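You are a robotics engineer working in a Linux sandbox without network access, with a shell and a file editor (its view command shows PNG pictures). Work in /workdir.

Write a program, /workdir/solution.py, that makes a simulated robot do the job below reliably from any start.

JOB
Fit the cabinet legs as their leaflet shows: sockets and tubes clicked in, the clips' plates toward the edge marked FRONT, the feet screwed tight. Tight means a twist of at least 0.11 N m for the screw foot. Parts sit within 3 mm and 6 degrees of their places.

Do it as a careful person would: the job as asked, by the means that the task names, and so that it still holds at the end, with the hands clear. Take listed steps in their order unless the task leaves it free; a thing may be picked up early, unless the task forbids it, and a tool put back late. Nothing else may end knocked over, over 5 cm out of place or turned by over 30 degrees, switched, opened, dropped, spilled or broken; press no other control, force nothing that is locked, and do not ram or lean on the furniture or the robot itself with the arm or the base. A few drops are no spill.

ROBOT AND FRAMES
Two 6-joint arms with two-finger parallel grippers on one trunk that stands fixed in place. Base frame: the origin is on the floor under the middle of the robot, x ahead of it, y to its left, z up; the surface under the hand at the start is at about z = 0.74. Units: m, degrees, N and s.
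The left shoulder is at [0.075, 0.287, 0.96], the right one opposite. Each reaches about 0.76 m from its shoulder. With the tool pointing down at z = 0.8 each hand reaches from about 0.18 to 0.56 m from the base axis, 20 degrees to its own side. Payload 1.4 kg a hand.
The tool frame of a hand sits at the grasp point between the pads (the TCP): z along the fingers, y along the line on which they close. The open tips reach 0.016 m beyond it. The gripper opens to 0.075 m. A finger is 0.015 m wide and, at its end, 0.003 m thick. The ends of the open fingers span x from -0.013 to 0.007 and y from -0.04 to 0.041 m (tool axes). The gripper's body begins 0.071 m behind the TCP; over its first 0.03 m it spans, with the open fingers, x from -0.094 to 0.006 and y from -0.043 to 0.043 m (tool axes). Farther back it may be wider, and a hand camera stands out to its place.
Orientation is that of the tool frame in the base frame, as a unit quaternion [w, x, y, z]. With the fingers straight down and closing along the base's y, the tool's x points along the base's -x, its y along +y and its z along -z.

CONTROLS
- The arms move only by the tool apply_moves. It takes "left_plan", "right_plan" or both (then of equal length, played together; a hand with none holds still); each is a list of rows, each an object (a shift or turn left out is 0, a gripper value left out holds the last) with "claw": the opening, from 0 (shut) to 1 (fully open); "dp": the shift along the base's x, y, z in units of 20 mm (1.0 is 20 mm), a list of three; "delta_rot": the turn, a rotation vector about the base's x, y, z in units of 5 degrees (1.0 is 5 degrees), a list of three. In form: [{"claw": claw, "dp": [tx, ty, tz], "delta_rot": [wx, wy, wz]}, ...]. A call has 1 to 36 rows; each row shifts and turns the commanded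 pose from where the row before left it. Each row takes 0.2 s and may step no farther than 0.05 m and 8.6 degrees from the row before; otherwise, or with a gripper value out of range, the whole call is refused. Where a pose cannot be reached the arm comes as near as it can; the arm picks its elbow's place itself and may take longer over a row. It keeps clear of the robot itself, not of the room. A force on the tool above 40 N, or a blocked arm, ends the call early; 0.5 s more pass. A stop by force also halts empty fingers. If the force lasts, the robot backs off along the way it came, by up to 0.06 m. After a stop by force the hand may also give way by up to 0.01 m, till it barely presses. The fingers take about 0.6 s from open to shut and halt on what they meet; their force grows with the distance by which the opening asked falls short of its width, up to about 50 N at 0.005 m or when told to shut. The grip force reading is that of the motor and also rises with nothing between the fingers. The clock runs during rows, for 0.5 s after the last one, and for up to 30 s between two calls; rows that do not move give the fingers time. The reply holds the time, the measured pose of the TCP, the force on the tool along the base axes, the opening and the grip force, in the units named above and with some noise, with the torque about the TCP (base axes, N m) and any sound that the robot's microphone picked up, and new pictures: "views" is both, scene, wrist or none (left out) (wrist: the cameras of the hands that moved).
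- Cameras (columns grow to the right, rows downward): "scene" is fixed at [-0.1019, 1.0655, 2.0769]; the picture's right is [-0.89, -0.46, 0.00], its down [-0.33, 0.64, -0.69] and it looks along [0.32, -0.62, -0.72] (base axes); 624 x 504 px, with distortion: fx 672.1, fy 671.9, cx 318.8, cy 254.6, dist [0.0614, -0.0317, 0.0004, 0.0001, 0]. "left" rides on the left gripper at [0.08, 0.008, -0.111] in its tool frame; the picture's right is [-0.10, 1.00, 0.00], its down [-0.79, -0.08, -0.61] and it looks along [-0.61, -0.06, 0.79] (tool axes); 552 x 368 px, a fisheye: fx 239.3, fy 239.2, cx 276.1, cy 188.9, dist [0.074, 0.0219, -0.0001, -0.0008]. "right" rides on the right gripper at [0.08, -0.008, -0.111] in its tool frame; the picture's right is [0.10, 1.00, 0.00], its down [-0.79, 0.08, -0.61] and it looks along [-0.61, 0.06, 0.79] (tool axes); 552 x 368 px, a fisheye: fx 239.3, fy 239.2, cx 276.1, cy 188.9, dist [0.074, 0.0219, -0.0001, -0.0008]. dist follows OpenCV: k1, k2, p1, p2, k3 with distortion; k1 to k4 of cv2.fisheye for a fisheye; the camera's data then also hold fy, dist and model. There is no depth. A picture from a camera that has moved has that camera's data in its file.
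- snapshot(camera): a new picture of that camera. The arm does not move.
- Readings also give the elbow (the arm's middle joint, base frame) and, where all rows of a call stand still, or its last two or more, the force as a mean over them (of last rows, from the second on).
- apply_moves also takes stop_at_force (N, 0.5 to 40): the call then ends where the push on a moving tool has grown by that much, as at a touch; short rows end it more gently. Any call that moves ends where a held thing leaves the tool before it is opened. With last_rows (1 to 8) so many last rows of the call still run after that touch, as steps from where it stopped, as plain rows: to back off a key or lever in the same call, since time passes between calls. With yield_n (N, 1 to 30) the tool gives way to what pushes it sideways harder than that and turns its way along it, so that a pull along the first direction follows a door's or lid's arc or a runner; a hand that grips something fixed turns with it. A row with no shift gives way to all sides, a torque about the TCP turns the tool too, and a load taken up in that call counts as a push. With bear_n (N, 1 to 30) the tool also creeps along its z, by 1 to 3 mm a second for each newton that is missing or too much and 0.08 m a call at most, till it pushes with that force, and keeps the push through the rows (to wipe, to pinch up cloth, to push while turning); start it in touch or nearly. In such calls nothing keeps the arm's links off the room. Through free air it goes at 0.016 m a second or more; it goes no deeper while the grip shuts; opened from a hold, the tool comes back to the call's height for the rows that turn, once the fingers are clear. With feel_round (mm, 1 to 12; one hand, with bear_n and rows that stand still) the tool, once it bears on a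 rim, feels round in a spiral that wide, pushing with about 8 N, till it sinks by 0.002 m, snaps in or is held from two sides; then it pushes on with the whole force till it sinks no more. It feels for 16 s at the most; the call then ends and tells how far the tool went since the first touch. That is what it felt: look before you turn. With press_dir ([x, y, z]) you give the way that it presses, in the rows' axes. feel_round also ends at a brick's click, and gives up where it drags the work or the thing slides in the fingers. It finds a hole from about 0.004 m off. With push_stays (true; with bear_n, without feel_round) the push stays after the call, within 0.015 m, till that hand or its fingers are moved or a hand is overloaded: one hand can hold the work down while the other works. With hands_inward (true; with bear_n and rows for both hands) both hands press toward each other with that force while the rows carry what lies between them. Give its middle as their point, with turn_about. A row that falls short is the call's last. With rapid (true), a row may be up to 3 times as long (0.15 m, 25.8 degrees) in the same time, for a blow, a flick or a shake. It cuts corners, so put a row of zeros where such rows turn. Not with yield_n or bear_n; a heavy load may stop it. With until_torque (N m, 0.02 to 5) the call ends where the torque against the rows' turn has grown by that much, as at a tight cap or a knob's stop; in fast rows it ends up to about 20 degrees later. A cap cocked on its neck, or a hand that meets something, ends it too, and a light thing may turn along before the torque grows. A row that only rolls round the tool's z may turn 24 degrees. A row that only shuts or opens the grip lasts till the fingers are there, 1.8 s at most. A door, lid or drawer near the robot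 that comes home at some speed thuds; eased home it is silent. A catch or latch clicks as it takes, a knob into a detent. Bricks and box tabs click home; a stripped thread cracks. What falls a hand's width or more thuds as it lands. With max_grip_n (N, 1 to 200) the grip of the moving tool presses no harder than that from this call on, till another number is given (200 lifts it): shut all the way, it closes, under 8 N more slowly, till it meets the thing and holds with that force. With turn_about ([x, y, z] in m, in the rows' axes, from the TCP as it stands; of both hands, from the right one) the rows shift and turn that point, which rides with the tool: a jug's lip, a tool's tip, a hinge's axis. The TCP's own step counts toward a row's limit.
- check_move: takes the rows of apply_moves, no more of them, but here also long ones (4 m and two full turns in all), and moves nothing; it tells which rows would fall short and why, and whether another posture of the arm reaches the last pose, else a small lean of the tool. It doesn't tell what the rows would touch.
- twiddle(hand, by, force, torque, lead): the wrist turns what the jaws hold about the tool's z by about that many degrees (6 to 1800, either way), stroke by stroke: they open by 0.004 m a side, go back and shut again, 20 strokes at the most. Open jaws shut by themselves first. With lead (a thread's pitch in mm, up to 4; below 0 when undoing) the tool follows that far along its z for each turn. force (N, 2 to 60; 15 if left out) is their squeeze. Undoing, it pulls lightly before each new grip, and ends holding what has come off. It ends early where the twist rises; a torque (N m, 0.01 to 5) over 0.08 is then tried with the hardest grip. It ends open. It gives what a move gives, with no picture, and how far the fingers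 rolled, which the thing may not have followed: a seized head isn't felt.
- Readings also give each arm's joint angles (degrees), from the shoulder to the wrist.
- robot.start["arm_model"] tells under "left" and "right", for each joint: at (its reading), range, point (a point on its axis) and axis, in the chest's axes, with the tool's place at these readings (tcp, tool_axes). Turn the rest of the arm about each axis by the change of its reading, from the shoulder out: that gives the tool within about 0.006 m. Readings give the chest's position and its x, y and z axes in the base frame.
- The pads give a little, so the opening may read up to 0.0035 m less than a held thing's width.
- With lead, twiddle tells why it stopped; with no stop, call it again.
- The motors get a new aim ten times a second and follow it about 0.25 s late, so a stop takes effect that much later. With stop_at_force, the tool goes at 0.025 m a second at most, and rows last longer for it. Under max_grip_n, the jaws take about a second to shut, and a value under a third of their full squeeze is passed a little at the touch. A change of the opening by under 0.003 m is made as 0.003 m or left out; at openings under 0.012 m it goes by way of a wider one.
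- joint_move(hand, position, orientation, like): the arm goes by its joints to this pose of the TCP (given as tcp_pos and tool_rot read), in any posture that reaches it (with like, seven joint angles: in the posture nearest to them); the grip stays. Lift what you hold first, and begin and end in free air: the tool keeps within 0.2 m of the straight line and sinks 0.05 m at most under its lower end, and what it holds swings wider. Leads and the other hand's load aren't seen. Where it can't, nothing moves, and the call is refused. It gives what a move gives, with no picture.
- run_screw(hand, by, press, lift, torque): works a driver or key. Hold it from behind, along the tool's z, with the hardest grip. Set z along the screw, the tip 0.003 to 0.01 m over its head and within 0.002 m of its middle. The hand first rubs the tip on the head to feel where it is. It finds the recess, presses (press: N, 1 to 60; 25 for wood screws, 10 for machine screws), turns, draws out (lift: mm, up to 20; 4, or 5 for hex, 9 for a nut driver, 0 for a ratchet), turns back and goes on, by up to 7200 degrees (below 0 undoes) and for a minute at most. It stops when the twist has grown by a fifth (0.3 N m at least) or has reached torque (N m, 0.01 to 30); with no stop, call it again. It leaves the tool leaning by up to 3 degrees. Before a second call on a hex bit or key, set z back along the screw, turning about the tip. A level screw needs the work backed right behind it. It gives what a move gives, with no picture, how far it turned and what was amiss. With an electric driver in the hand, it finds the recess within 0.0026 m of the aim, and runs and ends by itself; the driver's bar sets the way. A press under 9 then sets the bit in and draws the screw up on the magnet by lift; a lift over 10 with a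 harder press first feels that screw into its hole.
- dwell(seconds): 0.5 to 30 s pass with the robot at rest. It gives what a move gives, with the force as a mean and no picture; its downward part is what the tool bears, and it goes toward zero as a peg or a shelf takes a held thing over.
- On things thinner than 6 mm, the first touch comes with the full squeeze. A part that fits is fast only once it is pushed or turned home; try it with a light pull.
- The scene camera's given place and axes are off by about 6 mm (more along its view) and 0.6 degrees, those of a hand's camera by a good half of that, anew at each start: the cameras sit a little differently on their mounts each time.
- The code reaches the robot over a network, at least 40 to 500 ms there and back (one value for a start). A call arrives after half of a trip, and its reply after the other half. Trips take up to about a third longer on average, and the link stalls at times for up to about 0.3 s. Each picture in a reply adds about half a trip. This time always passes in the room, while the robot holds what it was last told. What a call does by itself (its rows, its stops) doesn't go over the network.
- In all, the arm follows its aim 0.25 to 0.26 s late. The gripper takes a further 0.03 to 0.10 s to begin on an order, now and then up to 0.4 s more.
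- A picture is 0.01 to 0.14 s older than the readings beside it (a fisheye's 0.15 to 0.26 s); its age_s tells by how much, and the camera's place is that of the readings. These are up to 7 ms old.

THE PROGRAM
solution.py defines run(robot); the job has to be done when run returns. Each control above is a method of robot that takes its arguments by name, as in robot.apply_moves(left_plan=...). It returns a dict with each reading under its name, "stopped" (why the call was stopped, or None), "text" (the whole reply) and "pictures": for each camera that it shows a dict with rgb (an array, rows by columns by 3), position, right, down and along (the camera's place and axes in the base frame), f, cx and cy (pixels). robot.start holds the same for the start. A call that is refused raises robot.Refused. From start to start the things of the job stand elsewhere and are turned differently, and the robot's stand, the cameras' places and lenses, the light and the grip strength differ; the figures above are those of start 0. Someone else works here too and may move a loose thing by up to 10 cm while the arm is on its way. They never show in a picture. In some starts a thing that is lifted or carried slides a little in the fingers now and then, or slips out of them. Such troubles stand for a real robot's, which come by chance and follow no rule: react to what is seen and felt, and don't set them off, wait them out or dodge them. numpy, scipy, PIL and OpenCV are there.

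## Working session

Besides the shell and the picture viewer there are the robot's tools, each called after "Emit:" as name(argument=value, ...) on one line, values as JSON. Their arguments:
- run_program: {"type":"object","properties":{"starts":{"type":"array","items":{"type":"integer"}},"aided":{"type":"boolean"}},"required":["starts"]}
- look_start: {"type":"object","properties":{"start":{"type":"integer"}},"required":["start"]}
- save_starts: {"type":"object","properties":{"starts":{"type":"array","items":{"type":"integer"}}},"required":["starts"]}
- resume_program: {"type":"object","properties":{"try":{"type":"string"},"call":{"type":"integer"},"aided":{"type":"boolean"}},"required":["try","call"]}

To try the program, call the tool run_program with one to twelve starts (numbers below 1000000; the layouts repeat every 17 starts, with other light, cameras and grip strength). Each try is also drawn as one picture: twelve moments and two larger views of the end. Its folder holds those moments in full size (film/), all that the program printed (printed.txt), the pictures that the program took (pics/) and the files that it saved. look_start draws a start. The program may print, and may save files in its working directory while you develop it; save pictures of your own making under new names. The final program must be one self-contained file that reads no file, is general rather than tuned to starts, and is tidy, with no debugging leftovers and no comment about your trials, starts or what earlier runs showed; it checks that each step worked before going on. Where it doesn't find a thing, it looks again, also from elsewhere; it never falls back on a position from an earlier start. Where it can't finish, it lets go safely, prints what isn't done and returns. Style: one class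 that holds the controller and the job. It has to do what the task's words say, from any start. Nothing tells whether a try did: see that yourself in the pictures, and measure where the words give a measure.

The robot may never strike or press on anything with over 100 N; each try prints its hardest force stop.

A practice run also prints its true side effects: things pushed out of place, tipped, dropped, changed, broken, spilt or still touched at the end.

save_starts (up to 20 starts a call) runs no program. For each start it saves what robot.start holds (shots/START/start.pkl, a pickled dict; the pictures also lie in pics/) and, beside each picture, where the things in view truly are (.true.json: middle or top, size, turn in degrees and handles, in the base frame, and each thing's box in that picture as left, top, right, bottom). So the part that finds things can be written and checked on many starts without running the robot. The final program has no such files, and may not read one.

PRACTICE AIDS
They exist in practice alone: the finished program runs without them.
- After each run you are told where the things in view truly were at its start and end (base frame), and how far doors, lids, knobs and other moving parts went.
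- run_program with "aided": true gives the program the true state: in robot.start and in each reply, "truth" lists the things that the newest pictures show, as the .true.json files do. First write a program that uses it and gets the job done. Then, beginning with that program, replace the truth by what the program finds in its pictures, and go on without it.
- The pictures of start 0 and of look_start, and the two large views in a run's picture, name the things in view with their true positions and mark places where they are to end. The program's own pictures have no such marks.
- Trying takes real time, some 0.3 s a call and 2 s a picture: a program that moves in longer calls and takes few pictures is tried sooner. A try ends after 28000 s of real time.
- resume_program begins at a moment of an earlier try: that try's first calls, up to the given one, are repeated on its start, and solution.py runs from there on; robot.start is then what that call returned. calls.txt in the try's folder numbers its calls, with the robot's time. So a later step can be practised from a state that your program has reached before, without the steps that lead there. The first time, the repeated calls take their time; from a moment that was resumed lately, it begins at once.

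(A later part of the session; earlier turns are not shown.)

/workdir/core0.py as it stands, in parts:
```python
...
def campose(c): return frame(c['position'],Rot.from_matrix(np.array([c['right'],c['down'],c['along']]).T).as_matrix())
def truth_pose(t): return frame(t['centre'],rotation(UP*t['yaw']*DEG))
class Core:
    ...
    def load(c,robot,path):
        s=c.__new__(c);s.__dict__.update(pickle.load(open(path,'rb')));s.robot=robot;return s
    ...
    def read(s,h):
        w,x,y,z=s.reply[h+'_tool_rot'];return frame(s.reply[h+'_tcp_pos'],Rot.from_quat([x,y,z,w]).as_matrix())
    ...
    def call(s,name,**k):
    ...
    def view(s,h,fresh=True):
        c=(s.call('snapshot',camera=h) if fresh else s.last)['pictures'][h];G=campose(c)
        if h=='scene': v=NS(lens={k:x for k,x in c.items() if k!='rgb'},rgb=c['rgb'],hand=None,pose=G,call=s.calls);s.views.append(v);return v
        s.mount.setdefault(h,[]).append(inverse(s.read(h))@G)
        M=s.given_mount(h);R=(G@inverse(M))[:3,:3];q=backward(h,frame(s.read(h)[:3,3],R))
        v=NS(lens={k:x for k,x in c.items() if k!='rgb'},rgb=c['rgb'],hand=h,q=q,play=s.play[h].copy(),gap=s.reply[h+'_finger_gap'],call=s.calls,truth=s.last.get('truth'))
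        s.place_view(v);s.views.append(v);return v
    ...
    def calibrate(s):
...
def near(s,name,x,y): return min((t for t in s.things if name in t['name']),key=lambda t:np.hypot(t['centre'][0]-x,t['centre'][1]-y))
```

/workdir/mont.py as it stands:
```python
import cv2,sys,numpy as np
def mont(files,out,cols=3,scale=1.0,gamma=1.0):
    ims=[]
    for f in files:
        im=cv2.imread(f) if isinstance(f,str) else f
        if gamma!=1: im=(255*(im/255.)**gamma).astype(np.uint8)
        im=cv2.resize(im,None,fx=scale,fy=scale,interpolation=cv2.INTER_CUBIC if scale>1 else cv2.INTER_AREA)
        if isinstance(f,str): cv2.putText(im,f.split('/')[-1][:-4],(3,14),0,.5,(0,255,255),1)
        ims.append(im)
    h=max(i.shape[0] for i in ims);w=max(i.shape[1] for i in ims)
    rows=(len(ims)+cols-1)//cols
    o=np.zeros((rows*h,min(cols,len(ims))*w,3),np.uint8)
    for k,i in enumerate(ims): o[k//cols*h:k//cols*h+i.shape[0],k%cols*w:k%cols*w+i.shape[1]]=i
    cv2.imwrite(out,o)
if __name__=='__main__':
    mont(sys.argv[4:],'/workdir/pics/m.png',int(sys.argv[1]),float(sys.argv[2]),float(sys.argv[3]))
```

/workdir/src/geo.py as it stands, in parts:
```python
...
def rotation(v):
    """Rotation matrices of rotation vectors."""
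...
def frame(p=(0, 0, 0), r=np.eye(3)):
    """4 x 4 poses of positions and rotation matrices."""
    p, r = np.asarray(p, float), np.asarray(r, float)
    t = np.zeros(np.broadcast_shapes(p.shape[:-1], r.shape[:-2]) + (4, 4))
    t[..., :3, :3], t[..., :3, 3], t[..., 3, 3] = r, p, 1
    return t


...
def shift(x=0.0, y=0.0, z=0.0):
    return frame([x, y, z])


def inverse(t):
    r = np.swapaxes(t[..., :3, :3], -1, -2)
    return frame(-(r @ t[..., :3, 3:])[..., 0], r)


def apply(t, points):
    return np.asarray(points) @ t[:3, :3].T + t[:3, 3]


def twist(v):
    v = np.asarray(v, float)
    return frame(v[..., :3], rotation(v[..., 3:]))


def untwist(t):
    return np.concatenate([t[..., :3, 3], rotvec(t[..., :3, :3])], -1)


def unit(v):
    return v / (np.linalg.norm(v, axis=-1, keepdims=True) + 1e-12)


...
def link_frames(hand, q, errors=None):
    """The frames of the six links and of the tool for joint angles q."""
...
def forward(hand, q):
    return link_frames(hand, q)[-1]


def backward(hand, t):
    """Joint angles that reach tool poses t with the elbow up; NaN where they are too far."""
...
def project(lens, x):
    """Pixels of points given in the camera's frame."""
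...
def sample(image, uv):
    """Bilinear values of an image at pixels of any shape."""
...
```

View /workdir/pics/m.png

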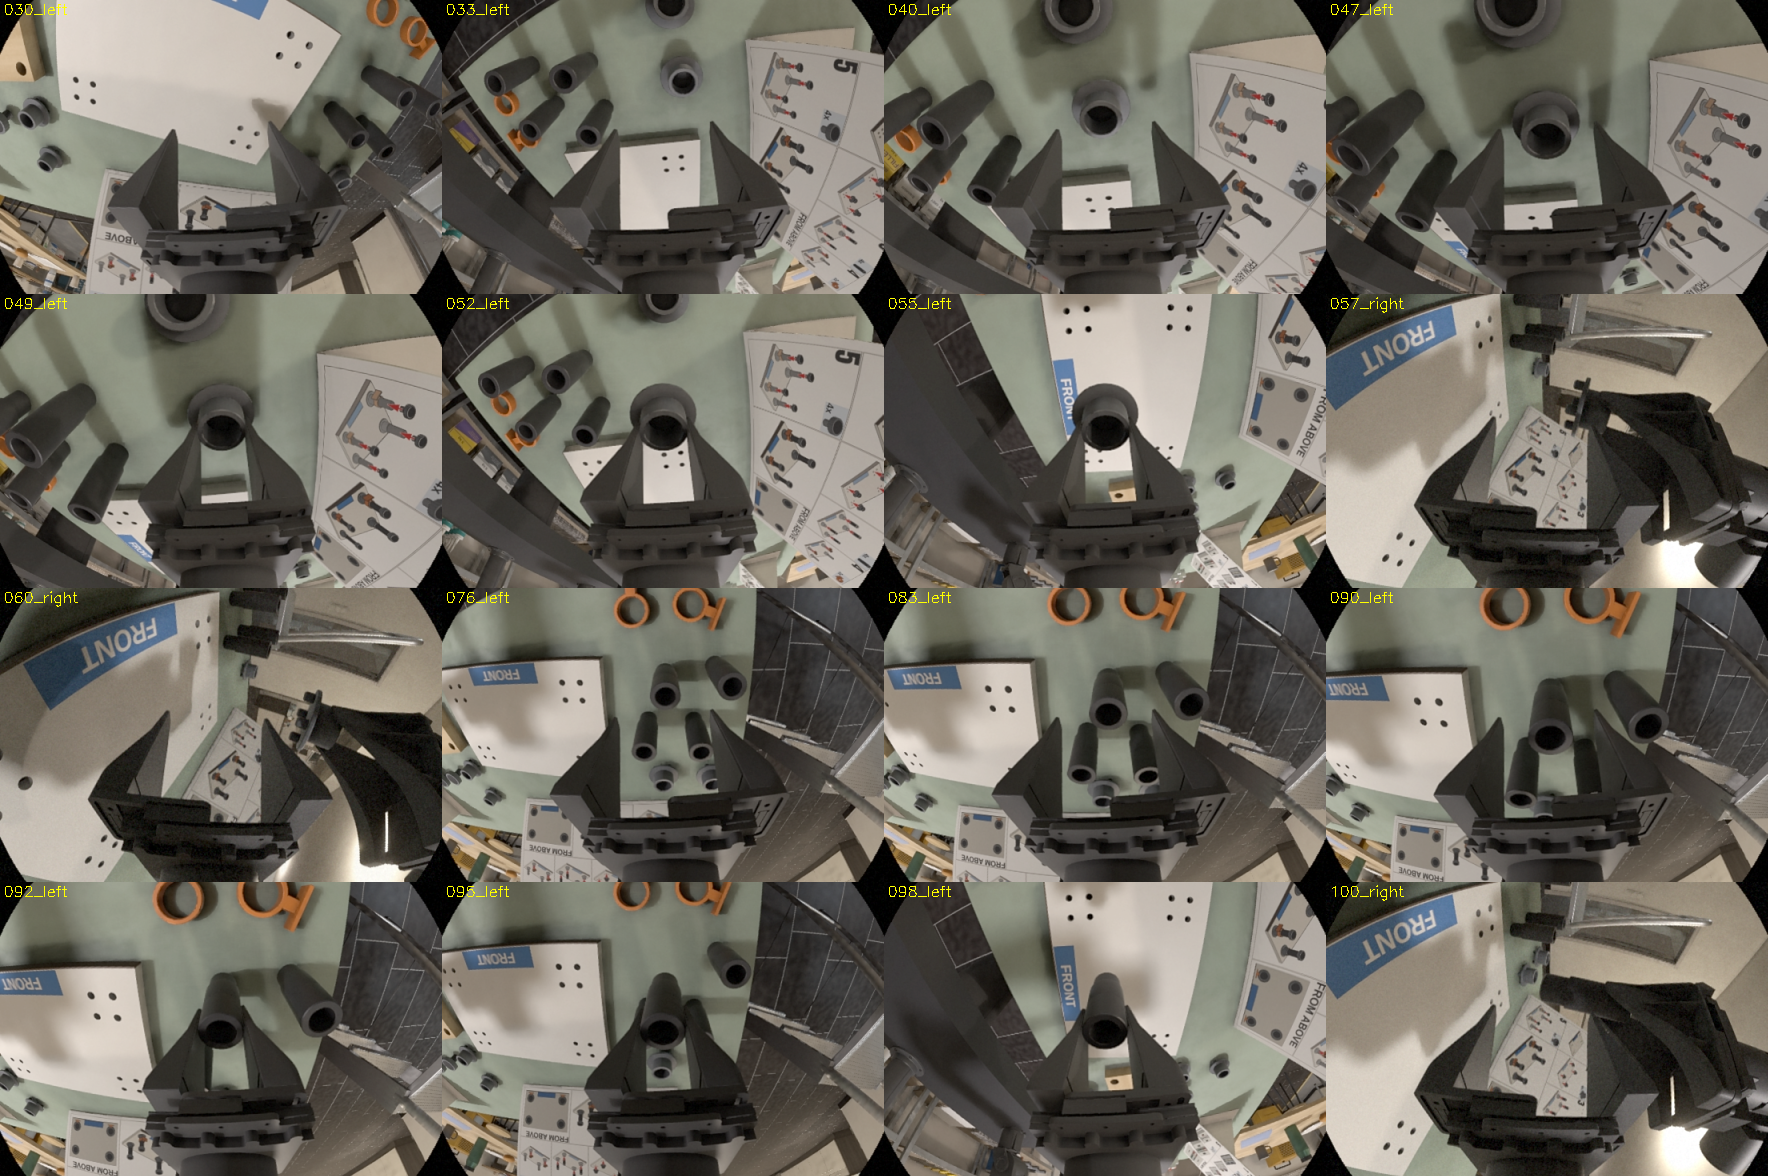

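```bash
cd /workdir; python3 - <<'E'
import cv2,numpy as np
from mont import mont
d='runs/006_start0/pics/'
def crop(f,x0,y0,w,h,k): 
    im=cv2.imread(d+f+'.png')[y0:y0+h,x0:x0+w];im=(255*(im/255.)**.55).astype(np.uint8);return cv2.resize(im,None,fx=k,fy=k,interpolation=cv2.INTER_CUBIC)
mont([crop('057_right',280,80,272,260,3),crop('060_right',280,80,272,260,3),crop('100_right',250,60,272,180,3),crop('055_left',150,90,272,180,3)],'pics/m.png',2)
E
```

```text
(no output)
```

View /workdir/pics/m.png

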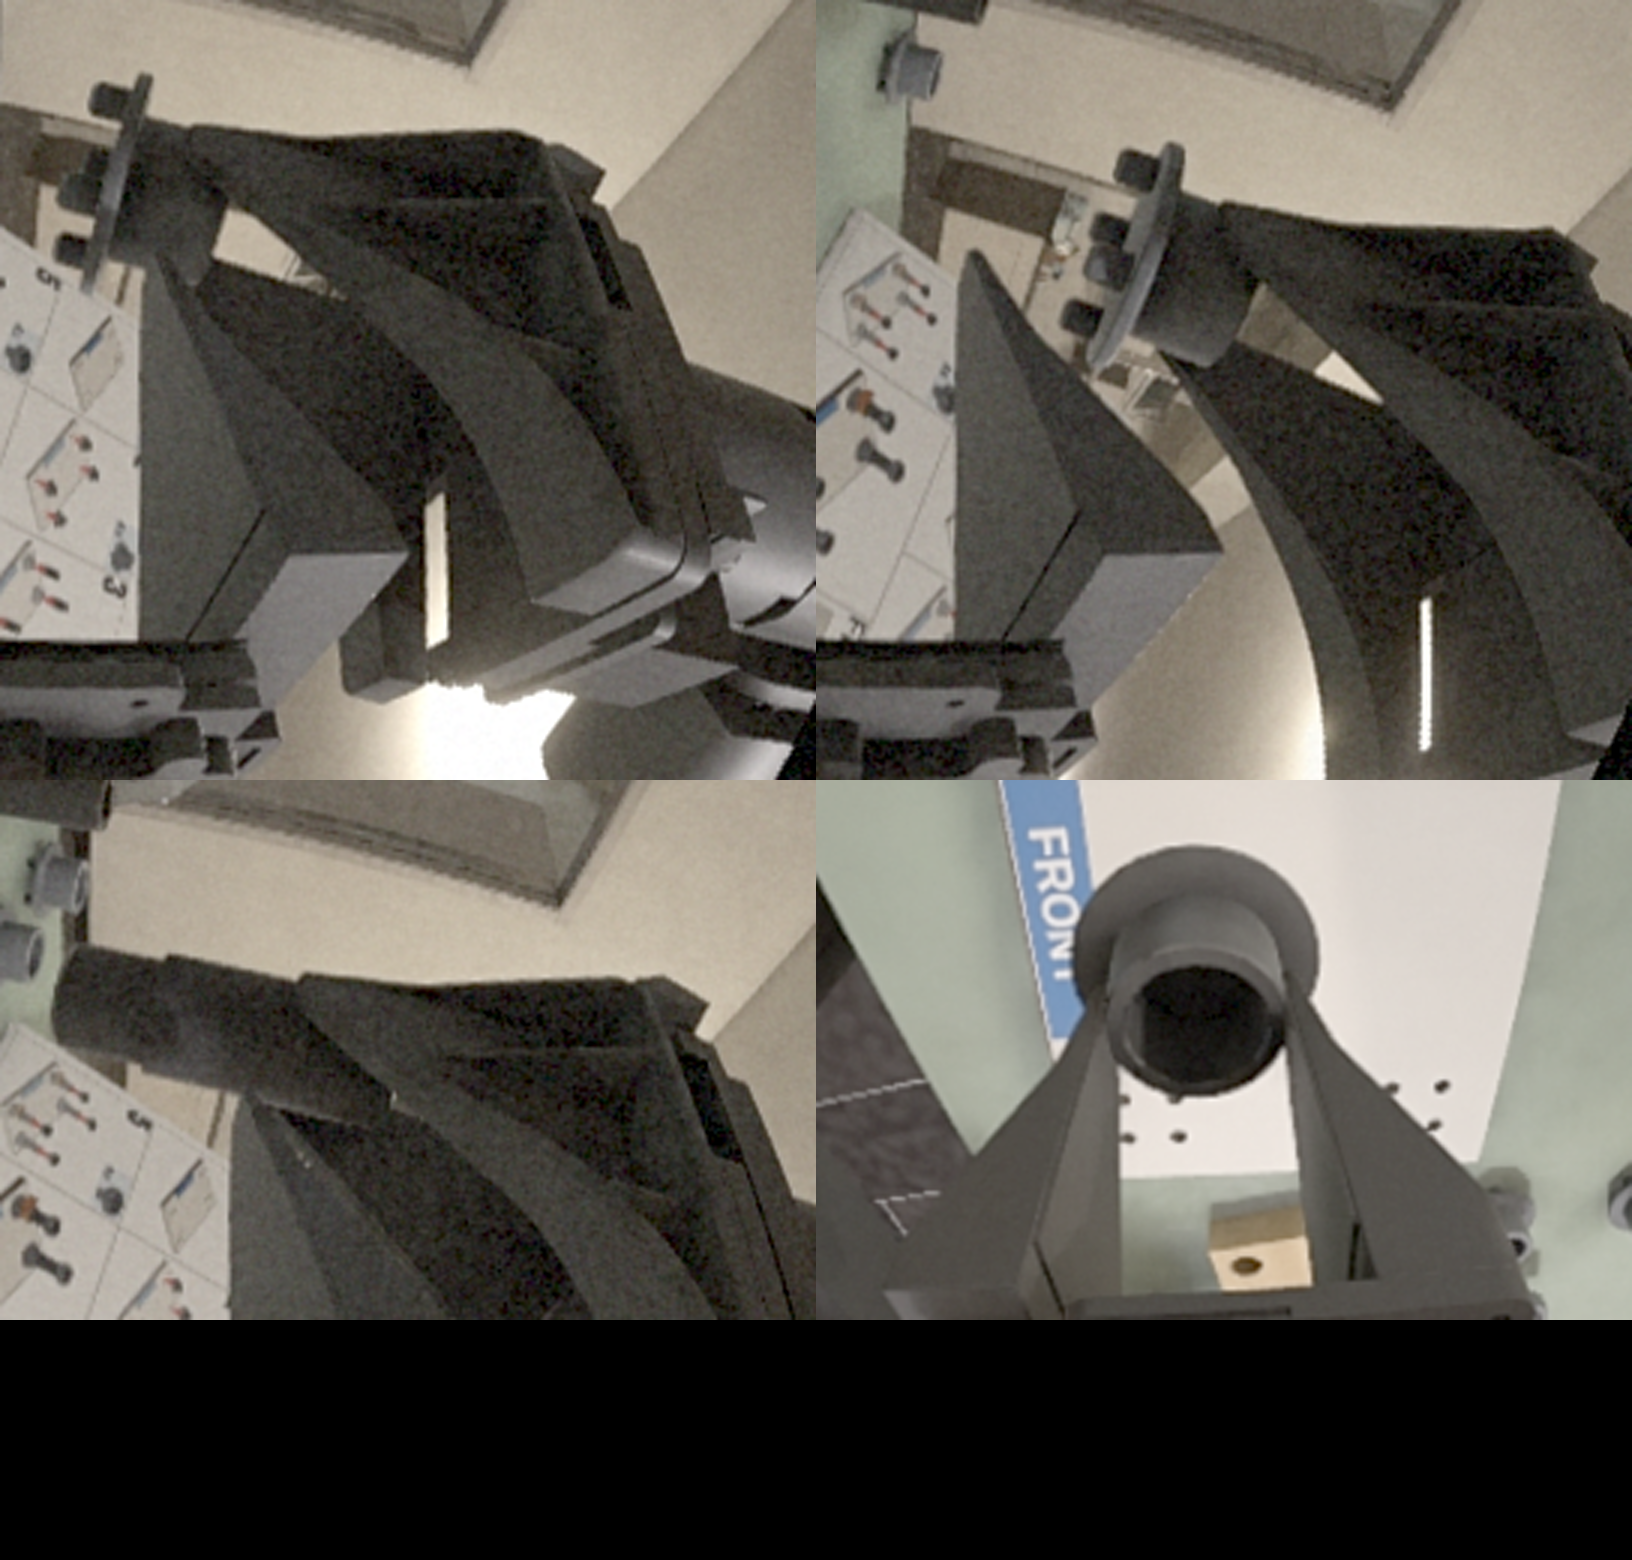

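```bash
cd /workdir; cat > k1.py <<'E'
from core0 import *
for run in ['003_start0','003_start13']:
  log=pickle.load(open(f'runs/{run}/log.pkl','rb'))
  def rd(r,h):
    w,x,y,z=r[h+'_tool_rot'];return frame(r[h+'_tcp_pos'],Rot.from_quat([x,y,z,w]).as_matrix())
  for h in HANDS:
    A=rd(log[0][2],h);X=[];Y=[]
    for n,k,r in log[1:]:
        if h+'_plan' not in k: continue
        for row in k[h+'_plan']: A=frame(A[:3,3]+np.array(row.get('dp',[0,0,0]))*.02,rotation(np.array(row.get('delta_rot',[0,0,0]))*5*DEG)@A[:3,:3])
        q=backward(h,rd(r,h));F=link_frames(h,q);ax=np.array([F[j][:3,:3]@JOINT_AXES[j] for j in range(6)]);p=F[6][:3,3]
        tau=np.array([ax[j]@(np.cross(p-F[j][:3,3],r[h+'_force'])+r[h+'_torque']) for j in range(6)])
        X.append(backward(h,A)-q);Y.append(-tau)
    X=np.array(X);Y=np.array(Y)
    print(run,h,'K',[round(float(np.polyfit(X[:,j],Y[:,j],1)[0]),1) for j in range(6)],'corr',[round(float(np.corrcoef(X[:,j],Y[:,j])[0,1]),2) for j in range(6)],'|tau|',np.abs(Y).mean(0).round(2),'|lag|',(np.abs(X).mean(0)/DEG).round(2),'mean',(X.mean(0)/DEG).round(2))
E
python3 k1.py
```

```text
003_start0 left K [18.6, -36.4, 154.4, -21.9, 5.4, 4.3] corr [0.12, -0.3, 0.44, -0.18, 0.33, 0.29] |tau| [0.23 0.48 1.37 0.93 0.11 0.12] |lag| [0.11 0.22 0.21 0.45 0.46 0.56] mean [ 0.05  0.1  -0.14  0.08 -0.04  0.02]
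003_start0 right K [24.3, -48.0, 92.6, -43.2, 3.6, 6.8] corr [0.16, -0.37, 0.26, -0.28, 0.27, 0.44] |tau| [0.26 0.55 1.59 1.13 0.11 0.15] |lag| [0.13 0.22 0.25 0.42 0.55 0.67] mean [-0.06 -0.08  0.15 -0.2  -0.08 -0.09]
003_start13 left K [22.4, -24.8, 86.7, -36.9, 2.0, 2.6] corr [0.14, -0.22, 0.31, -0.29, 0.13, 0.15] |tau| [0.4  0.45 1.49 1.07 0.13 0.14] |lag| [0.15 0.2  0.24 0.45 0.56 0.52] mean [-0.05  0.03 -0.06 -0.03 -0.15 -0.06]
003_start13 right K [7.9, -37.1, 126.8, -37.5, 2.9, 2.3] corr [0.06, -0.42, 0.42, -0.29, 0.19, 0.17] |tau| [0.29 0.42 1.55 1.1  0.1  0.14] |lag| [0.13 0.27 0.25 0.43 0.42 0.61] mean [ 0.02  0.19 -0.13 -0.02  0.05  0.06]
```

```bash
cd /workdir; cat > col1.py <<'E'
from core0 import *
from mont import mont
ims=[]
for i in range(17):
  st=pickle.load(open(f'shots/{i}/start.pkl','rb'))
  out=[]
  for h in HANDS:
    rgb=st['pictures'][h]['rgb'].astype(np.float32);b=cv2.GaussianBlur(rgb,(0,0),1.2)
    g=(b[...,1]>1.04*b[...,0])&(b[...,1]>1.08*b[...,2])&(b[...,1]>40)
    noise=np.median(np.abs(rgb-cv2.medianBlur(rgb,3))[g].mean(1))
    out.append(f"tab {np.median(b[g],0).round()} p5 {np.percentile(b[g][:,1],5).round()} grip {np.median(b[295:325,200:360].reshape(-1,3),0).round()} n {noise:.1f}")
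    if (i,h) in ((1,'left'),(4,'left'),(5,'left'),(7,'right'),(10,'left'),(12,'right'),(15,'left'),(14,'right'),(6,'left')): ims.append(st['pictures'][h]['rgb'][:290,:,::-1].copy())
  print(i,*out)
mont(ims,'pics/m.png',3)
E
python3 col1.py
```

```text
0 tab [118. 124. 105.] p5 81.0 grip [31. 28. 27.] n 0.3 tab [137. 145. 122.] p5 86.0 grip [22. 20. 17.] n 1.0
1 tab [46. 54. 38.] p5 47.0 grip [18. 13.  9.] n 0.7 tab [79. 83. 67.] p5 49.0 grip [22. 19. 15.] n 0.7
2 tab [63. 66. 55.] p5 42.0 grip [15. 13. 10.] n 0.3 tab [76. 80. 67.] p5 51.0 grip [13. 11.  9.] n 0.3
3 tab [47. 54. 35.] p5 45.0 grip [21. 17. 15.] n 0.7 tab [129. 136. 113.] p5 92.0 grip [25. 23. 20.] n 0.3
4 tab [118. 126. 109.] p5 66.0 grip [22. 21. 19.] n 1.0 tab [45. 52. 39.] p5 40.0 grip [22. 19. 17.] n 1.0
5 tab [40. 48. 33.] p5 42.0 grip [14. 11.  9.] n 1.0 tab [87. 91. 76.] p5 61.0 grip [18. 16. 14.] n 0.7
6 tab [88. 96. 83.] p5 51.0 grip [18. 17. 16.] n 0.3 tab [101. 113. 101.] p5 54.0 grip [26. 26. 27.] n 0.7
7 tab [48. 56. 38.] p5 47.0 grip [24. 19. 15.] n 1.0 tab [44. 49. 33.] p5 44.0 grip [28. 24. 21.] n 1.0
8 tab [82. 85. 69.] p5 42.0 grip [15. 12. 10.] n 1.0 tab [ 96. 101.  85.] p5 64.0 grip [18. 16. 14.] n 0.7
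9 tab [45. 53. 36.] p5 49.0 grip [18. 15. 11.] n 0.7 tab [71. 78. 56.] p5 49.0 grip [16. 12. 10.] n 2.3
10 tab [79. 82. 68.] p5 43.0 grip [18. 15. 12.] n 1.0 tab [101. 107.  91.] p5 66.0 grip [20. 17. 15.] n 0.3
11 tab [109. 115.  93.] p5 64.0 grip [25. 22. 19.] n 0.7 tab [58. 64. 46.] p5 50.0 grip [25. 21. 16.] n 1.0
12 tab [75. 79. 67.] p5 51.0 grip [21. 18. 14.] n 0.7 tab [51. 57. 40.] p5 48.0 grip [25. 20. 16.] n 1.3
13 tab [ 94. 101.  85.] p5 57.0 grip [15. 14. 11.] n 0.3 tab [89. 93. 77.] p5 61.0 grip [14. 12.  9.] n 1.0
14 tab [93. 98. 85.] p5 50.0 grip [13. 12. 10.] n 0.3 tab [121. 135. 120.] p5 61.0 grip [25. 24. 23.] n 1.0
15 tab [101. 106.  85.] p5 61.0 grip [20. 18. 15.] n 0.3 tab [72. 75. 59.] p5 53.0 grip [15. 13. 10.] n 0.3
16 tab [ 99. 104.  88.] p5 68.0 grip [12. 10.  7.] n 0.3 tab [85. 94. 81.] p5 49.0 grip [13. 12. 10.] n 0.7
```

View /workdir/pics/m.png

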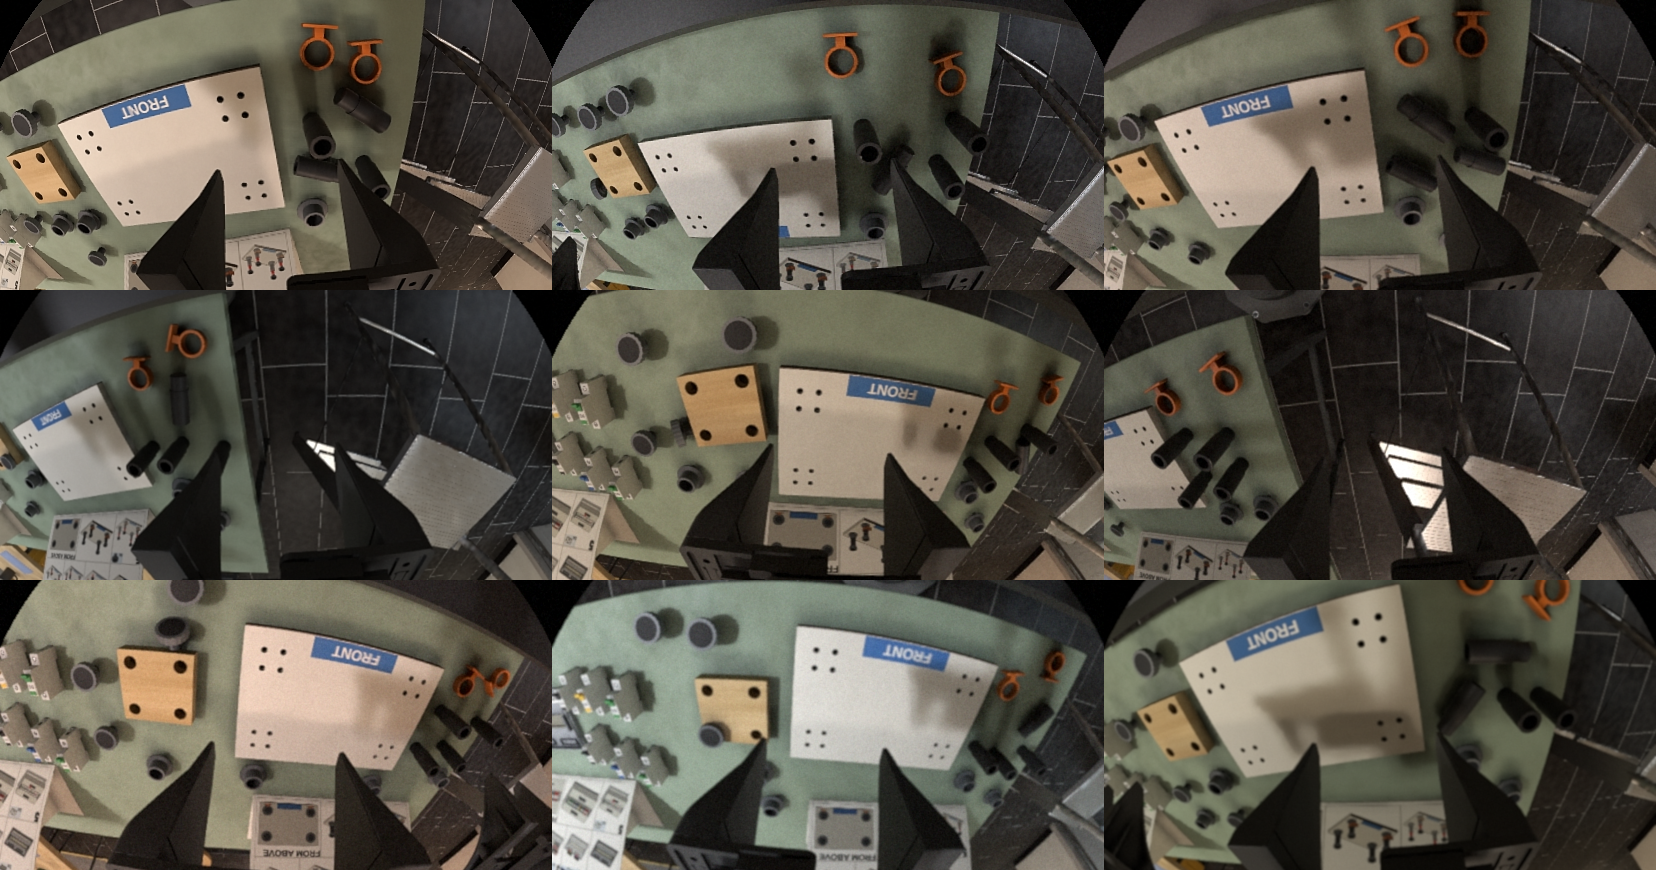

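```bash
cd /workdir; cat > src/shape.py <<'E'
from src.geo import *


# ---------------------------------------------------------------- shapes

def cylinder(radius, low, high, bore=0.0, x=0.0, y=0.0):
    return ("cylinder", x / 1000, y / 1000, radius / 1000, bore / 1000, low / 1000, high / 1000)


def box(x, y, z):
    return ("box", np.array([x[0], y[0], z[0]]) / 1000, np.array([x[1], y[1], z[1]]) / 1000)


def first_hit(solids, eye, direction):
    """How far along each direction from the eye the solids are first met; inf for a miss."""
    direction = np.where(np.abs(direction) < 1e-9, 1e-9, direction)
    nearest = np.full(direction.shape[:-1], np.inf)
    for solid in solids:
        if solid[0] == "box":
            a, b = (solid[1] - eye) / direction, (solid[2] - eye) / direction
            enter, leave = np.minimum(a, b).max(-1), np.maximum(a, b).min(-1)
        else:
            _, x, y, radius, bore, low, high = solid
            flat = direction[..., 0] ** 2 + direction[..., 1] ** 2
            middle = ((x - eye[0]) * direction[..., 0] + (y - eye[1]) * direction[..., 1]) / flat
            miss = ((x - eye[0]) ** 2 + (y - eye[1]) ** 2) / flat - middle ** 2
            half, hollow = (np.sqrt(np.maximum(r * r / flat - miss, 0)) for r in (radius, bore))
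            a, b = (low - eye[2]) / direction[..., 2], (high - eye[2]) / direction[..., 2]
            enter, leave = np.maximum(middle - half, np.minimum(a, b)), np.minimum(middle + half, np.maximum(a, b))
            enter = np.where(np.abs(enter - middle) < hollow, middle + hollow, enter)
        nearest = np.where((enter < leave) & (enter > 0), np.minimum(nearest, enter), nearest)
    return nearest


def outline(solids, rings, eye, step):
    """Points on the edges that the eye sees, their tangents, the way to the background, and which
    of them lie on the rings (round edges on a top face, darker inside)."""
    pieces = []

    def line(a, b, outward):
        n = max(2, int(np.linalg.norm(b - a) / step))
        pieces.append((a + (b - a) * ((np.arange(n) + 0.5) / n)[:, None], np.tile(unit(b - a), (n, 1)),
                       np.tile(outward, (n, 1)), np.zeros(n, bool)))

    def circle(middle, radius):
        a = np.linspace(0, 2 * np.pi, max(10, int(2 * np.pi * radius / step)), endpoint=False)
        radial = np.stack([np.cos(a), np.sin(a), 0 * a], 1)
        return middle + radius * radial, np.cross(UP, radial), radial

    for solid in solids:
        if solid[0] == "box":
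            for along, a, b in itertools.product(range(3), (1, 2), (1, 2)):
                i, j = (along + 1) % 3, (along + 2) % 3
                start, end, outward = solid[1].copy(), solid[2].copy(), np.zeros(3)
                start[i] = end[i] = solid[a][i]
                start[j] = end[j] = solid[b][j]
                outward[i], outward[j] = 2 * a - 3, 2 * b - 3
                if (outward[i] * (eye[i] - start[i]) > 0) != (outward[j] * (eye[j] - start[j]) > 0):
                    line(start, end, unit(outward))
            continue
        _, x, y, radius, bore, low, high = solid
        for (z, cap), (r, side) in itertools.product(((low, -1), (high, 1)), ((radius, 1), (bore, -1))):
            if r > 0:
                points, tangents, radial = circle(np.array([x, y, z]), r)
                keep = (side * (radial * (eye - points)).sum(1) > 0) != (cap * (eye[2] - z) > 0)
                pieces.append((points[keep], tangents[keep], unit(side * radial + cap * UP)[keep],
                               np.zeros(keep.sum(), bool)))
        distance = np.hypot(eye[0] - x, eye[1] - y)
        if distance > 1.05 * radius:
            for a in np.arctan2(eye[1] - y, eye[0] - x) + np.array([1, -1]) * np.arccos(radius / distance):
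                radial = np.array([np.cos(a), np.sin(a), 0])
                line(radius * radial + [x, y, low], radius * radial + [x, y, high], radial)
    for radius, z in rings:
        if eye[2] - z > 0.3 * np.hypot(eye[0], eye[1]):
            points, tangents, radial = circle(z * UP, radius)
            pieces.append((points, tangents, radial, np.ones(len(points), bool)))
    points, tangents, outward, inner = (np.concatenate(p) for p in zip(*pieces))
    sight = unit(points - eye)
    away = unit(np.cross(sight, tangents))
    away *= np.sign((away * outward).sum(1))[:, None]
    clear = np.isinf(first_hit(solids, eye, points + 0.3 * step * away - eye))
    keep = np.where(inner, True, clear)
    return points[keep], tangents[keep], away[keep], inner[keep]


def edge_offsets(image, at, normal, span):
    """Where along each normal the image rises most, by how much, and the whole course of the rise."""
    steps = np.arange(-span - 1, span + 1.01, 0.5)
    line = at[:, None] + steps[:, None] * normal[:, None]
    side = normal[:, None, ::-1] * [1, -1]
    profile = (sample(image, line) + sample(image, line + side) + sample(image, line - side)) / 3
    rise = profile[:, 4:] - profile[:, :-4]
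    steps = steps[2:-2]
    best = np.argmax((rise * np.exp(-0.5 * (steps / (0.9 * span)) ** 2))[:, 1:-1], 1) + 1
    rows = np.arange(len(at))
    for _ in range(2):
        best = np.clip(best + (rise[rows, best + 1] > rise[rows, best]) - (rise[rows, best - 1] > rise[rows, best]),
                       1, len(steps) - 2)
    a, b, c = rise[rows, best - 1], rise[rows, best], rise[rows, best + 1]
    peak = (b >= a) & (b >= c)
    return steps[best] + 0.25 * np.clip((a - c) / np.minimum(a - 2 * b + c, -1e-6), -2, 2), b * peak
E
cat > dims.py <<'E'
from core0 import *
from src.shape import *
from mont import mont
def load(run):
    log=pickle.load(open(f'runs/{run}/log.pkl','rb'))
    class R: start=log[0][2]
    s=Core(R);T=[t for t in s.truth if 'panel' in t['name']][0];P=truth_pose(T)@shift(z=.009);s.panel=P
    for n,k,r in log[1:]:
        R.x=staticmethod(lambda r=r:r);s.call('x')
        for h in r['pictures']: v=s.view(h,False)
    s.sights=[v for v in s.views if s.sight(v) is not None];s.calibrate();s.map=s.panel@inverse(P)
    s.things=[dict(t,pose=s.map@truth_pose(t)) for t in s.truth]
    return s
def mk(kind,d):
    if kind=='socket': return [cylinder(d[0],0,d[1],x=a,y=b) for a in(-14,14) for b in(-14,14)]+[cylinder(d[2],d[1],d[3]),cylinder(d[4],d[3],d[5])],[(d[6]/1e3,d[5]/1e3)]
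    if kind=='tube': return [cylinder(d[0],0,d[1]),cylinder(d[2],d[1],d[3])],[(d[4]/1e3,d[3]/1e3)]
    if kind=='foot': return [cylinder(d[0],0,d[1]),cylinder(d[2],d[1],d[3])],[(d[4]/1e3,d[5]/1e3)]
    if kind=='clip': return [cylinder(d[0],0,d[1],d[2]),box((-d[3],d[3]),(-d[4],-d[0]+1),(0,d[7])),box((-d[5],d[5]),(-d[6],-d[4]),(0,d[8]))],[]
G=dict(socket=[4.5,10,29,14,18.5,38,14.5],tube=[14,22,16,85,10],foot=[9,24,23.5,37,18.5,38],clip=[20,14,16.3,4,33,21,36,14,22])
def feat(v,kind):
    f=v.rgb.astype(np.float32)
    return -(f[...,0]-f[...,1])/60 if kind=='clip' else f[...,1]/100
def overlay(v,solids,rings,T,k=5,half=50):
    C=inverse(v.pose)@T;eye=inverse(C)[:3,3];p,t,a,inn=outline(solids,rings,eye,.002)
    uv=project(v.lens,apply(C,p));c=uv.mean(0).round().astype(int)
    im=cv2.getRectSubPix(v.rgb,(2*half+1,2*half+1),(float(c[0]),float(c[1])));im=(255*(im/255.)**.6).astype(np.uint8)
    im=cv2.resize(im,None,fx=k,fy=k,interpolation=cv2.INTER_CUBIC)[...,::-1].copy()
    for x,y in (uv-c+half+.5)*k-.5: cv2.circle(im,(int(round(x)),int(round(y))),1,(0,255,255),-1)
    return im
if __name__=='__main__':
    s=load('003_start0');ims=[]
    for kind,x,y in (('socket',.521,-.259),('tube',.373,.271),('foot',.278,-.299),('clip',.277,.241)):
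        t=near(s,kind,x,y);T=t['pose']@shift(z=-t['size'][2]/2,y=.008*(kind=='clip'));sol,rings=mk(kind,G[kind]);c=[]
        for v in s.views:
            X=apply(inverse(v.pose),T[:3,3]);u=project(v.lens,X)
            if 40<u[0]<510 and 30<u[1]<150: c.append((np.linalg.norm(X),v))
        c.sort(key=lambda a:a[0])
        ims+=[overlay(v,sol,rings,T,4) for _,v in c[:4]]
    mont(ims,'pics/m.png',4)
E
python3 dims.py
```

```text
(no output)
```

View /workdir/pics/m.png

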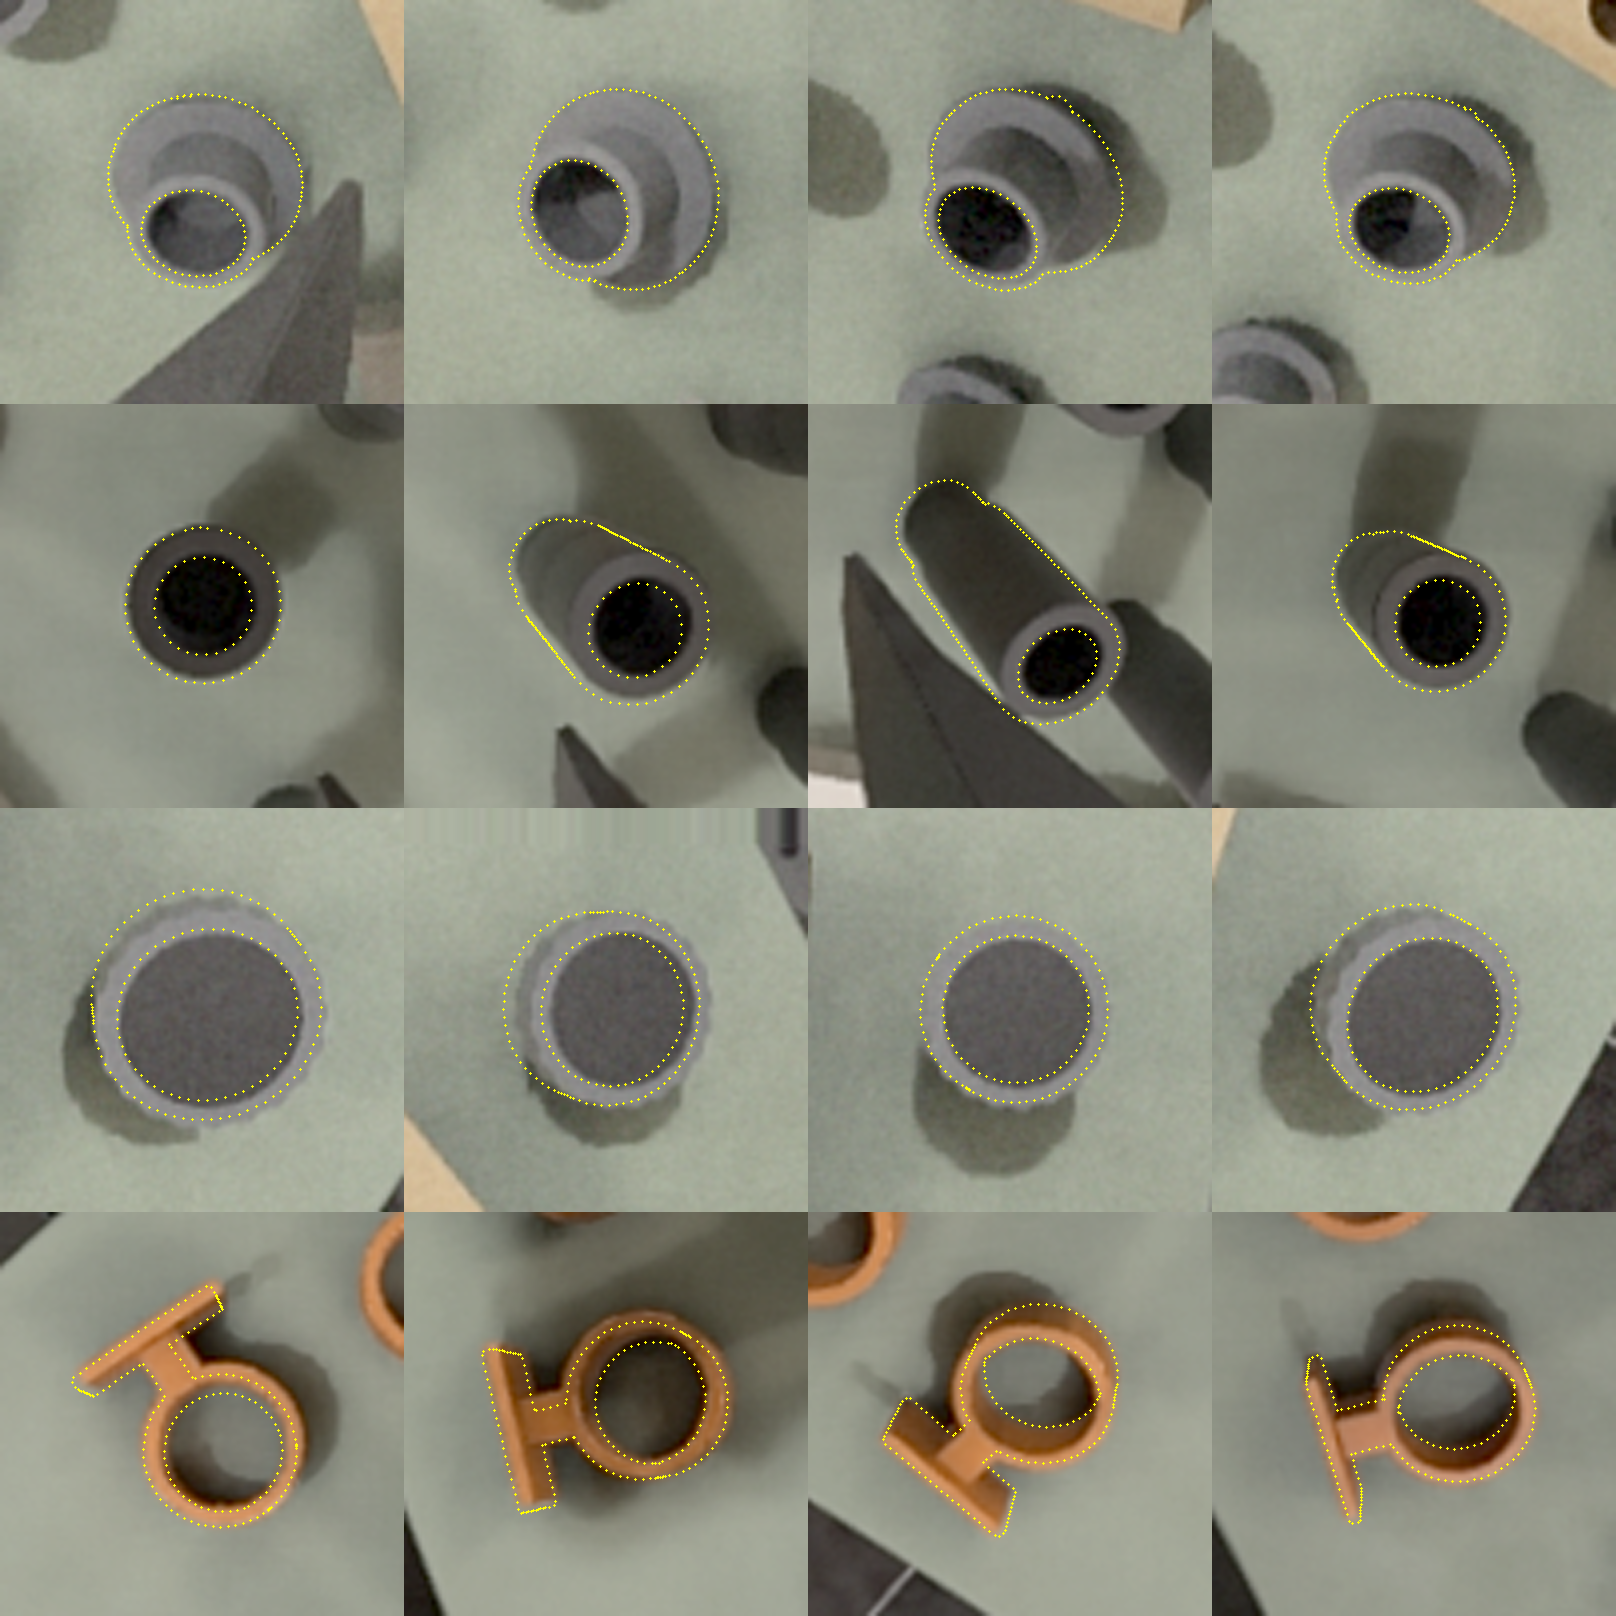

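```bash
cd /workdir; cat > dims2.py <<'E'
from dims import *
from scipy.spatial import cKDTree
G['panel']=[170,170,119,119,18];mk0=mk
def mk(kind,d):
    if kind=='panel': return [box((-d[0],d[1]),(-d[2],d[3]),(-d[4],0))],[]
    return mk0(kind,d)
def fimg(v,kind):
    f=v.rgb.astype(np.float32)
    if kind=='clip': return -(f[...,0]-f[...,1])/60
    if kind=='panel': return -(f[...,0]-.3*f[...,1])/100
    return (f[...,1]-.5*f[...,2])/55
def contour(v,kind,d,T,step):
    sol,rings=mk(kind,d);C=inverse(v.pose)@T;p,t,a,inn=outline(sol,rings,inverse(C)[:3,3],step)
    uv=project(v.lens,apply(C,p));tt=unit(project(v.lens,apply(C,p+1e-4*t))-uv);n=tt[:,::-1]*[1,-1]
    n*=np.sign(((project(v.lens,apply(C,p+1e-4*a))-uv)*n).sum(1))[:,None]
    return uv,n,inn
def fitdims(kind,obs,d,dof=(0,1,2),prior=.002):
    d=np.array(d,float);Ts=[T for v,T in obs];d0=d.copy();T0=list(Ts)
    for it in range(6):
        H=np.eye(len(d))*1.;g=(d0-d)*1.;keep=[];rs=[]
        for k,(v,_) in enumerate(obs):
            T=Ts[k];uv,n,inn=contour(v,kind,d,T,.002 if kind!='panel' else .008)
            o,w=edge_offsets(fimg(v,kind),uv,n,3 if it<2 else 2);o2,w2=edge_offsets(v.rgb[...,1].astype(np.float32)/100,uv,n,2);o=np.where(inn,o2,o);w=np.where(inn,w2*2,w)
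            e=uv+o[:,None]*n;ok=(w>.12)&(uv[:,1]<160)&(uv[:,1]>5)&(uv[:,0]>30)&(uv[:,0]<520) if kind!='held' else w>.1
            if len(dof)==6 and prior>.005: ok=w>.1
            if ok.sum()<20: keep.append(None);continue
            def res(d,T):
                u,m,i=contour(v,kind,d,T,.0007 if kind!='panel' else .003);j=cKDTree(np.c_[u,m*3]).query(np.c_[e,n*3][ok])[1];return ((e[ok]-u[j])*m[j]).sum(1)
            r=res(d,T);Jd=np.array([(r-res(d+.3*x,T))/.3 for x in np.eye(len(d))]).T
            Jp=np.array([(r-res(d,T@twist(np.eye(6)[j]*(.0003 if j<3 else .006))))/(.0003 if j<3 else .006) for j in dof]).T
            W=1/(1+(r/.5)**2)**2/.4**2;sig=np.array([prior]*3+[prior*10]*3)[list(dof)];x0=untwist(inverse(T)@T0[k])[list(dof)]
            A=Jp.T@(W[:,None]*Jp)+np.diag(1/sig**2);B=Jp.T@(W[:,None]*Jd);b=Jp.T@(W*r)+x0/sig**2
            H+=Jd.T@(W[:,None]*Jd)-B.T@np.linalg.solve(A,B);g+=Jd.T@(W*r)-B.T@np.linalg.solve(A,b);keep.append((A,B,b));rs.append(np.median(np.abs(r)))
        dd=np.linalg.solve(H,g)*(it>0);d+=dd
        for k,x in enumerate(keep):
            if x: y=np.zeros(6);y[list(dof)]=np.linalg.solve(x[0],x[2]-x[1]@dd);Ts[k]=Ts[k]@twist(y)
    print(kind,len(rs),d.round(2),np.sqrt(np.diag(np.linalg.inv(H))).round(2),np.median(rs).round(2));return d,Ts
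if __name__=='__main__':
  for run in ('003_start0','003_start13'):
    s=load(run)
    for v in s.sights:
        if v.cov[:3,:3].trace()<.001**2: v.pose=s.panel@v.seen
    fitdims('panel',[(v,s.panel) for v in s.sights if v.cov[:3,:3].trace()<.001**2][:25],G['panel'],prior=.00005)
    for kind in ('socket','tube','foot','clip'):
        c=[]
        for t in s.things:
          if kind in t['name']:
            T=t['pose']@shift(z=-t['size'][2]/2,y=.008*(kind=='clip'))
            for v in s.views:
                X=apply(inverse(v.pose),T[:3,3]);u=project(v.lens,X)
                if 60<u[0]<490 and 30<u[1]<140: c.append((np.linalg.norm(X),v,T))
        c.sort(key=lambda a:a[0]);fitdims(kind,[(v,T) for _,v,T in c[:24]],G[kind],(0,1,2,5) if kind=='clip' else (0,1,2),.0007)
E
time python3 dims2.py
```

```text
panel 7 [170.35 169.9  118.41 118.22  16.14] [0.09 0.09 0.1  0.09 0.4 ] 0.12
socket 24 [ 4.14  9.4  29.08 12.85 18.91 37.59 14.25] [0.12 0.17 0.04 0.17 0.04 0.14 0.02] 0.13
tube 24 [13.72 23.27 15.85 84.24 10.5 ] [0.04 0.23 0.01 0.11 0.02] 0.11
foot 24 [ 9.5  24.9  23.86 36.83 18.88 37.47] [0.11 0.17 0.03 0.15 0.02 0.14] 0.1
clip 24 [20.88 15.47 16.65  5.69 32.25 20.58 35.81 15.97 21.67] [0.02 0.1  0.02 0.07 0.04 0.03 0.04 0.26 0.12] 0.16
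panel 8 [170.28 170.09 118.36 118.23  16.89] [0.07 0.06 0.05 0.08 0.28] 0.15
socket 24 [ 4.23  8.74 29.   12.62 18.74 37.42 14.1 ] [0.11 0.18 0.05 0.17 0.05 0.13 0.03] 0.18
tube 23 [13.89 22.76 15.84 83.7  10.5 ] [0.04 0.27 0.02 0.11 0.02] 0.15
foot 24 [ 8.96 25.48 23.86 36.59 18.77 38.09] [0.07 0.11 0.03 0.08 0.02 0.07] 0.14
clip 24 [20.46 13.51 16.66  5.72 33.55 21.17 35.44 14.95 20.28] [0.04 0.23 0.04 0.07 0.06 0.06 0.1  0.46 0.28] 0.62
real	0m29.862s
user	0m29.827s
sys	0m0.327s
```

```bash
cd /workdir; cat > grip1.py <<'E'
from core0 import *
from mont import mont
def secs(gap):
    # z, xmin, xmax, thickness
    S=np.array([[16,-2,7,3],[0,-13,7,6],[-20,-30,7,11],[-40,-56,7,18],[-55,-85,7,25],[-71,-90,7,25]])/1e3
    L=[]
    for sg in(-1,1):
        C=np.array([[[a,sg*gap/2,z],[b,sg*gap/2,z],[b,sg*(gap/2+t),z],[a,sg*(gap/2+t),z]] for z,a,b,t in S])
        for i in range(len(C)):
            for j in range(4):
                L.append((C[i,j],C[i,(j+1)%4]))
                if i: L.append((C[i,j],C[i-1,j]))
    return L
def boxl(lo,hi):
    P=np.array(list(itertools.product(*zip(lo,hi))))/1e3
    return [(a,b) for a,b in itertools.combinations(P,2) if (a!=b).sum()==1]
def draw(rgb,lens,C,L,k,crop):
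    x0,y0,w,h=crop;im=(255*(rgb[y0:y0+h,x0:x0+w,::-1]/255.)**.5).astype(np.uint8);im=cv2.resize(im,None,fx=k,fy=k,interpolation=cv2.INTER_CUBIC)
    for a,b in L:
        u=project(lens,apply(C,a+(b-a)*np.linspace(0,1,8)[:,None]));cv2.polylines(im,[(((u-[x0,y0]+.5)*k-.5)*16).astype(np.int32)],False,(0,255,255),1,cv2.LINE_AA,4)
    return im
if __name__=='__main__':
    s=Core.load(None,'runs/006_start0/state.pkl');V=s.views[16:];ims=[]
    body=boxl([-94,-43,-101],[6,43,-71])
    L=V[5];
    for r in V[6:8]: ims.append(draw(r.rgb,r.lens,inverse(r.pose)@L.tool,secs(.0365)+body,2.6,(270,70,282,290)))
    v=V[0];ims.append(draw(v.rgb,v.lens,inverse(v.pose)@v.tool,secs(.075)+body,2.1,(105,130,350,238)))
    st=pickle.load(open('shots/16/start.pkl','rb'));c=st['pictures']['scene'];T=forward('left',backward('left',Core(NS(start=st)).read('left')))
    ims.append(draw(c['rgb'],c,inverse(campose(c))@T,secs(.075)+body+boxl([70,-2,-121],[90,18,-101]),2.6,(290,0,282,190)))
    mont(ims,'pics/m.png',2)
E
python3 grip1.py
```

```text
(no output)
```

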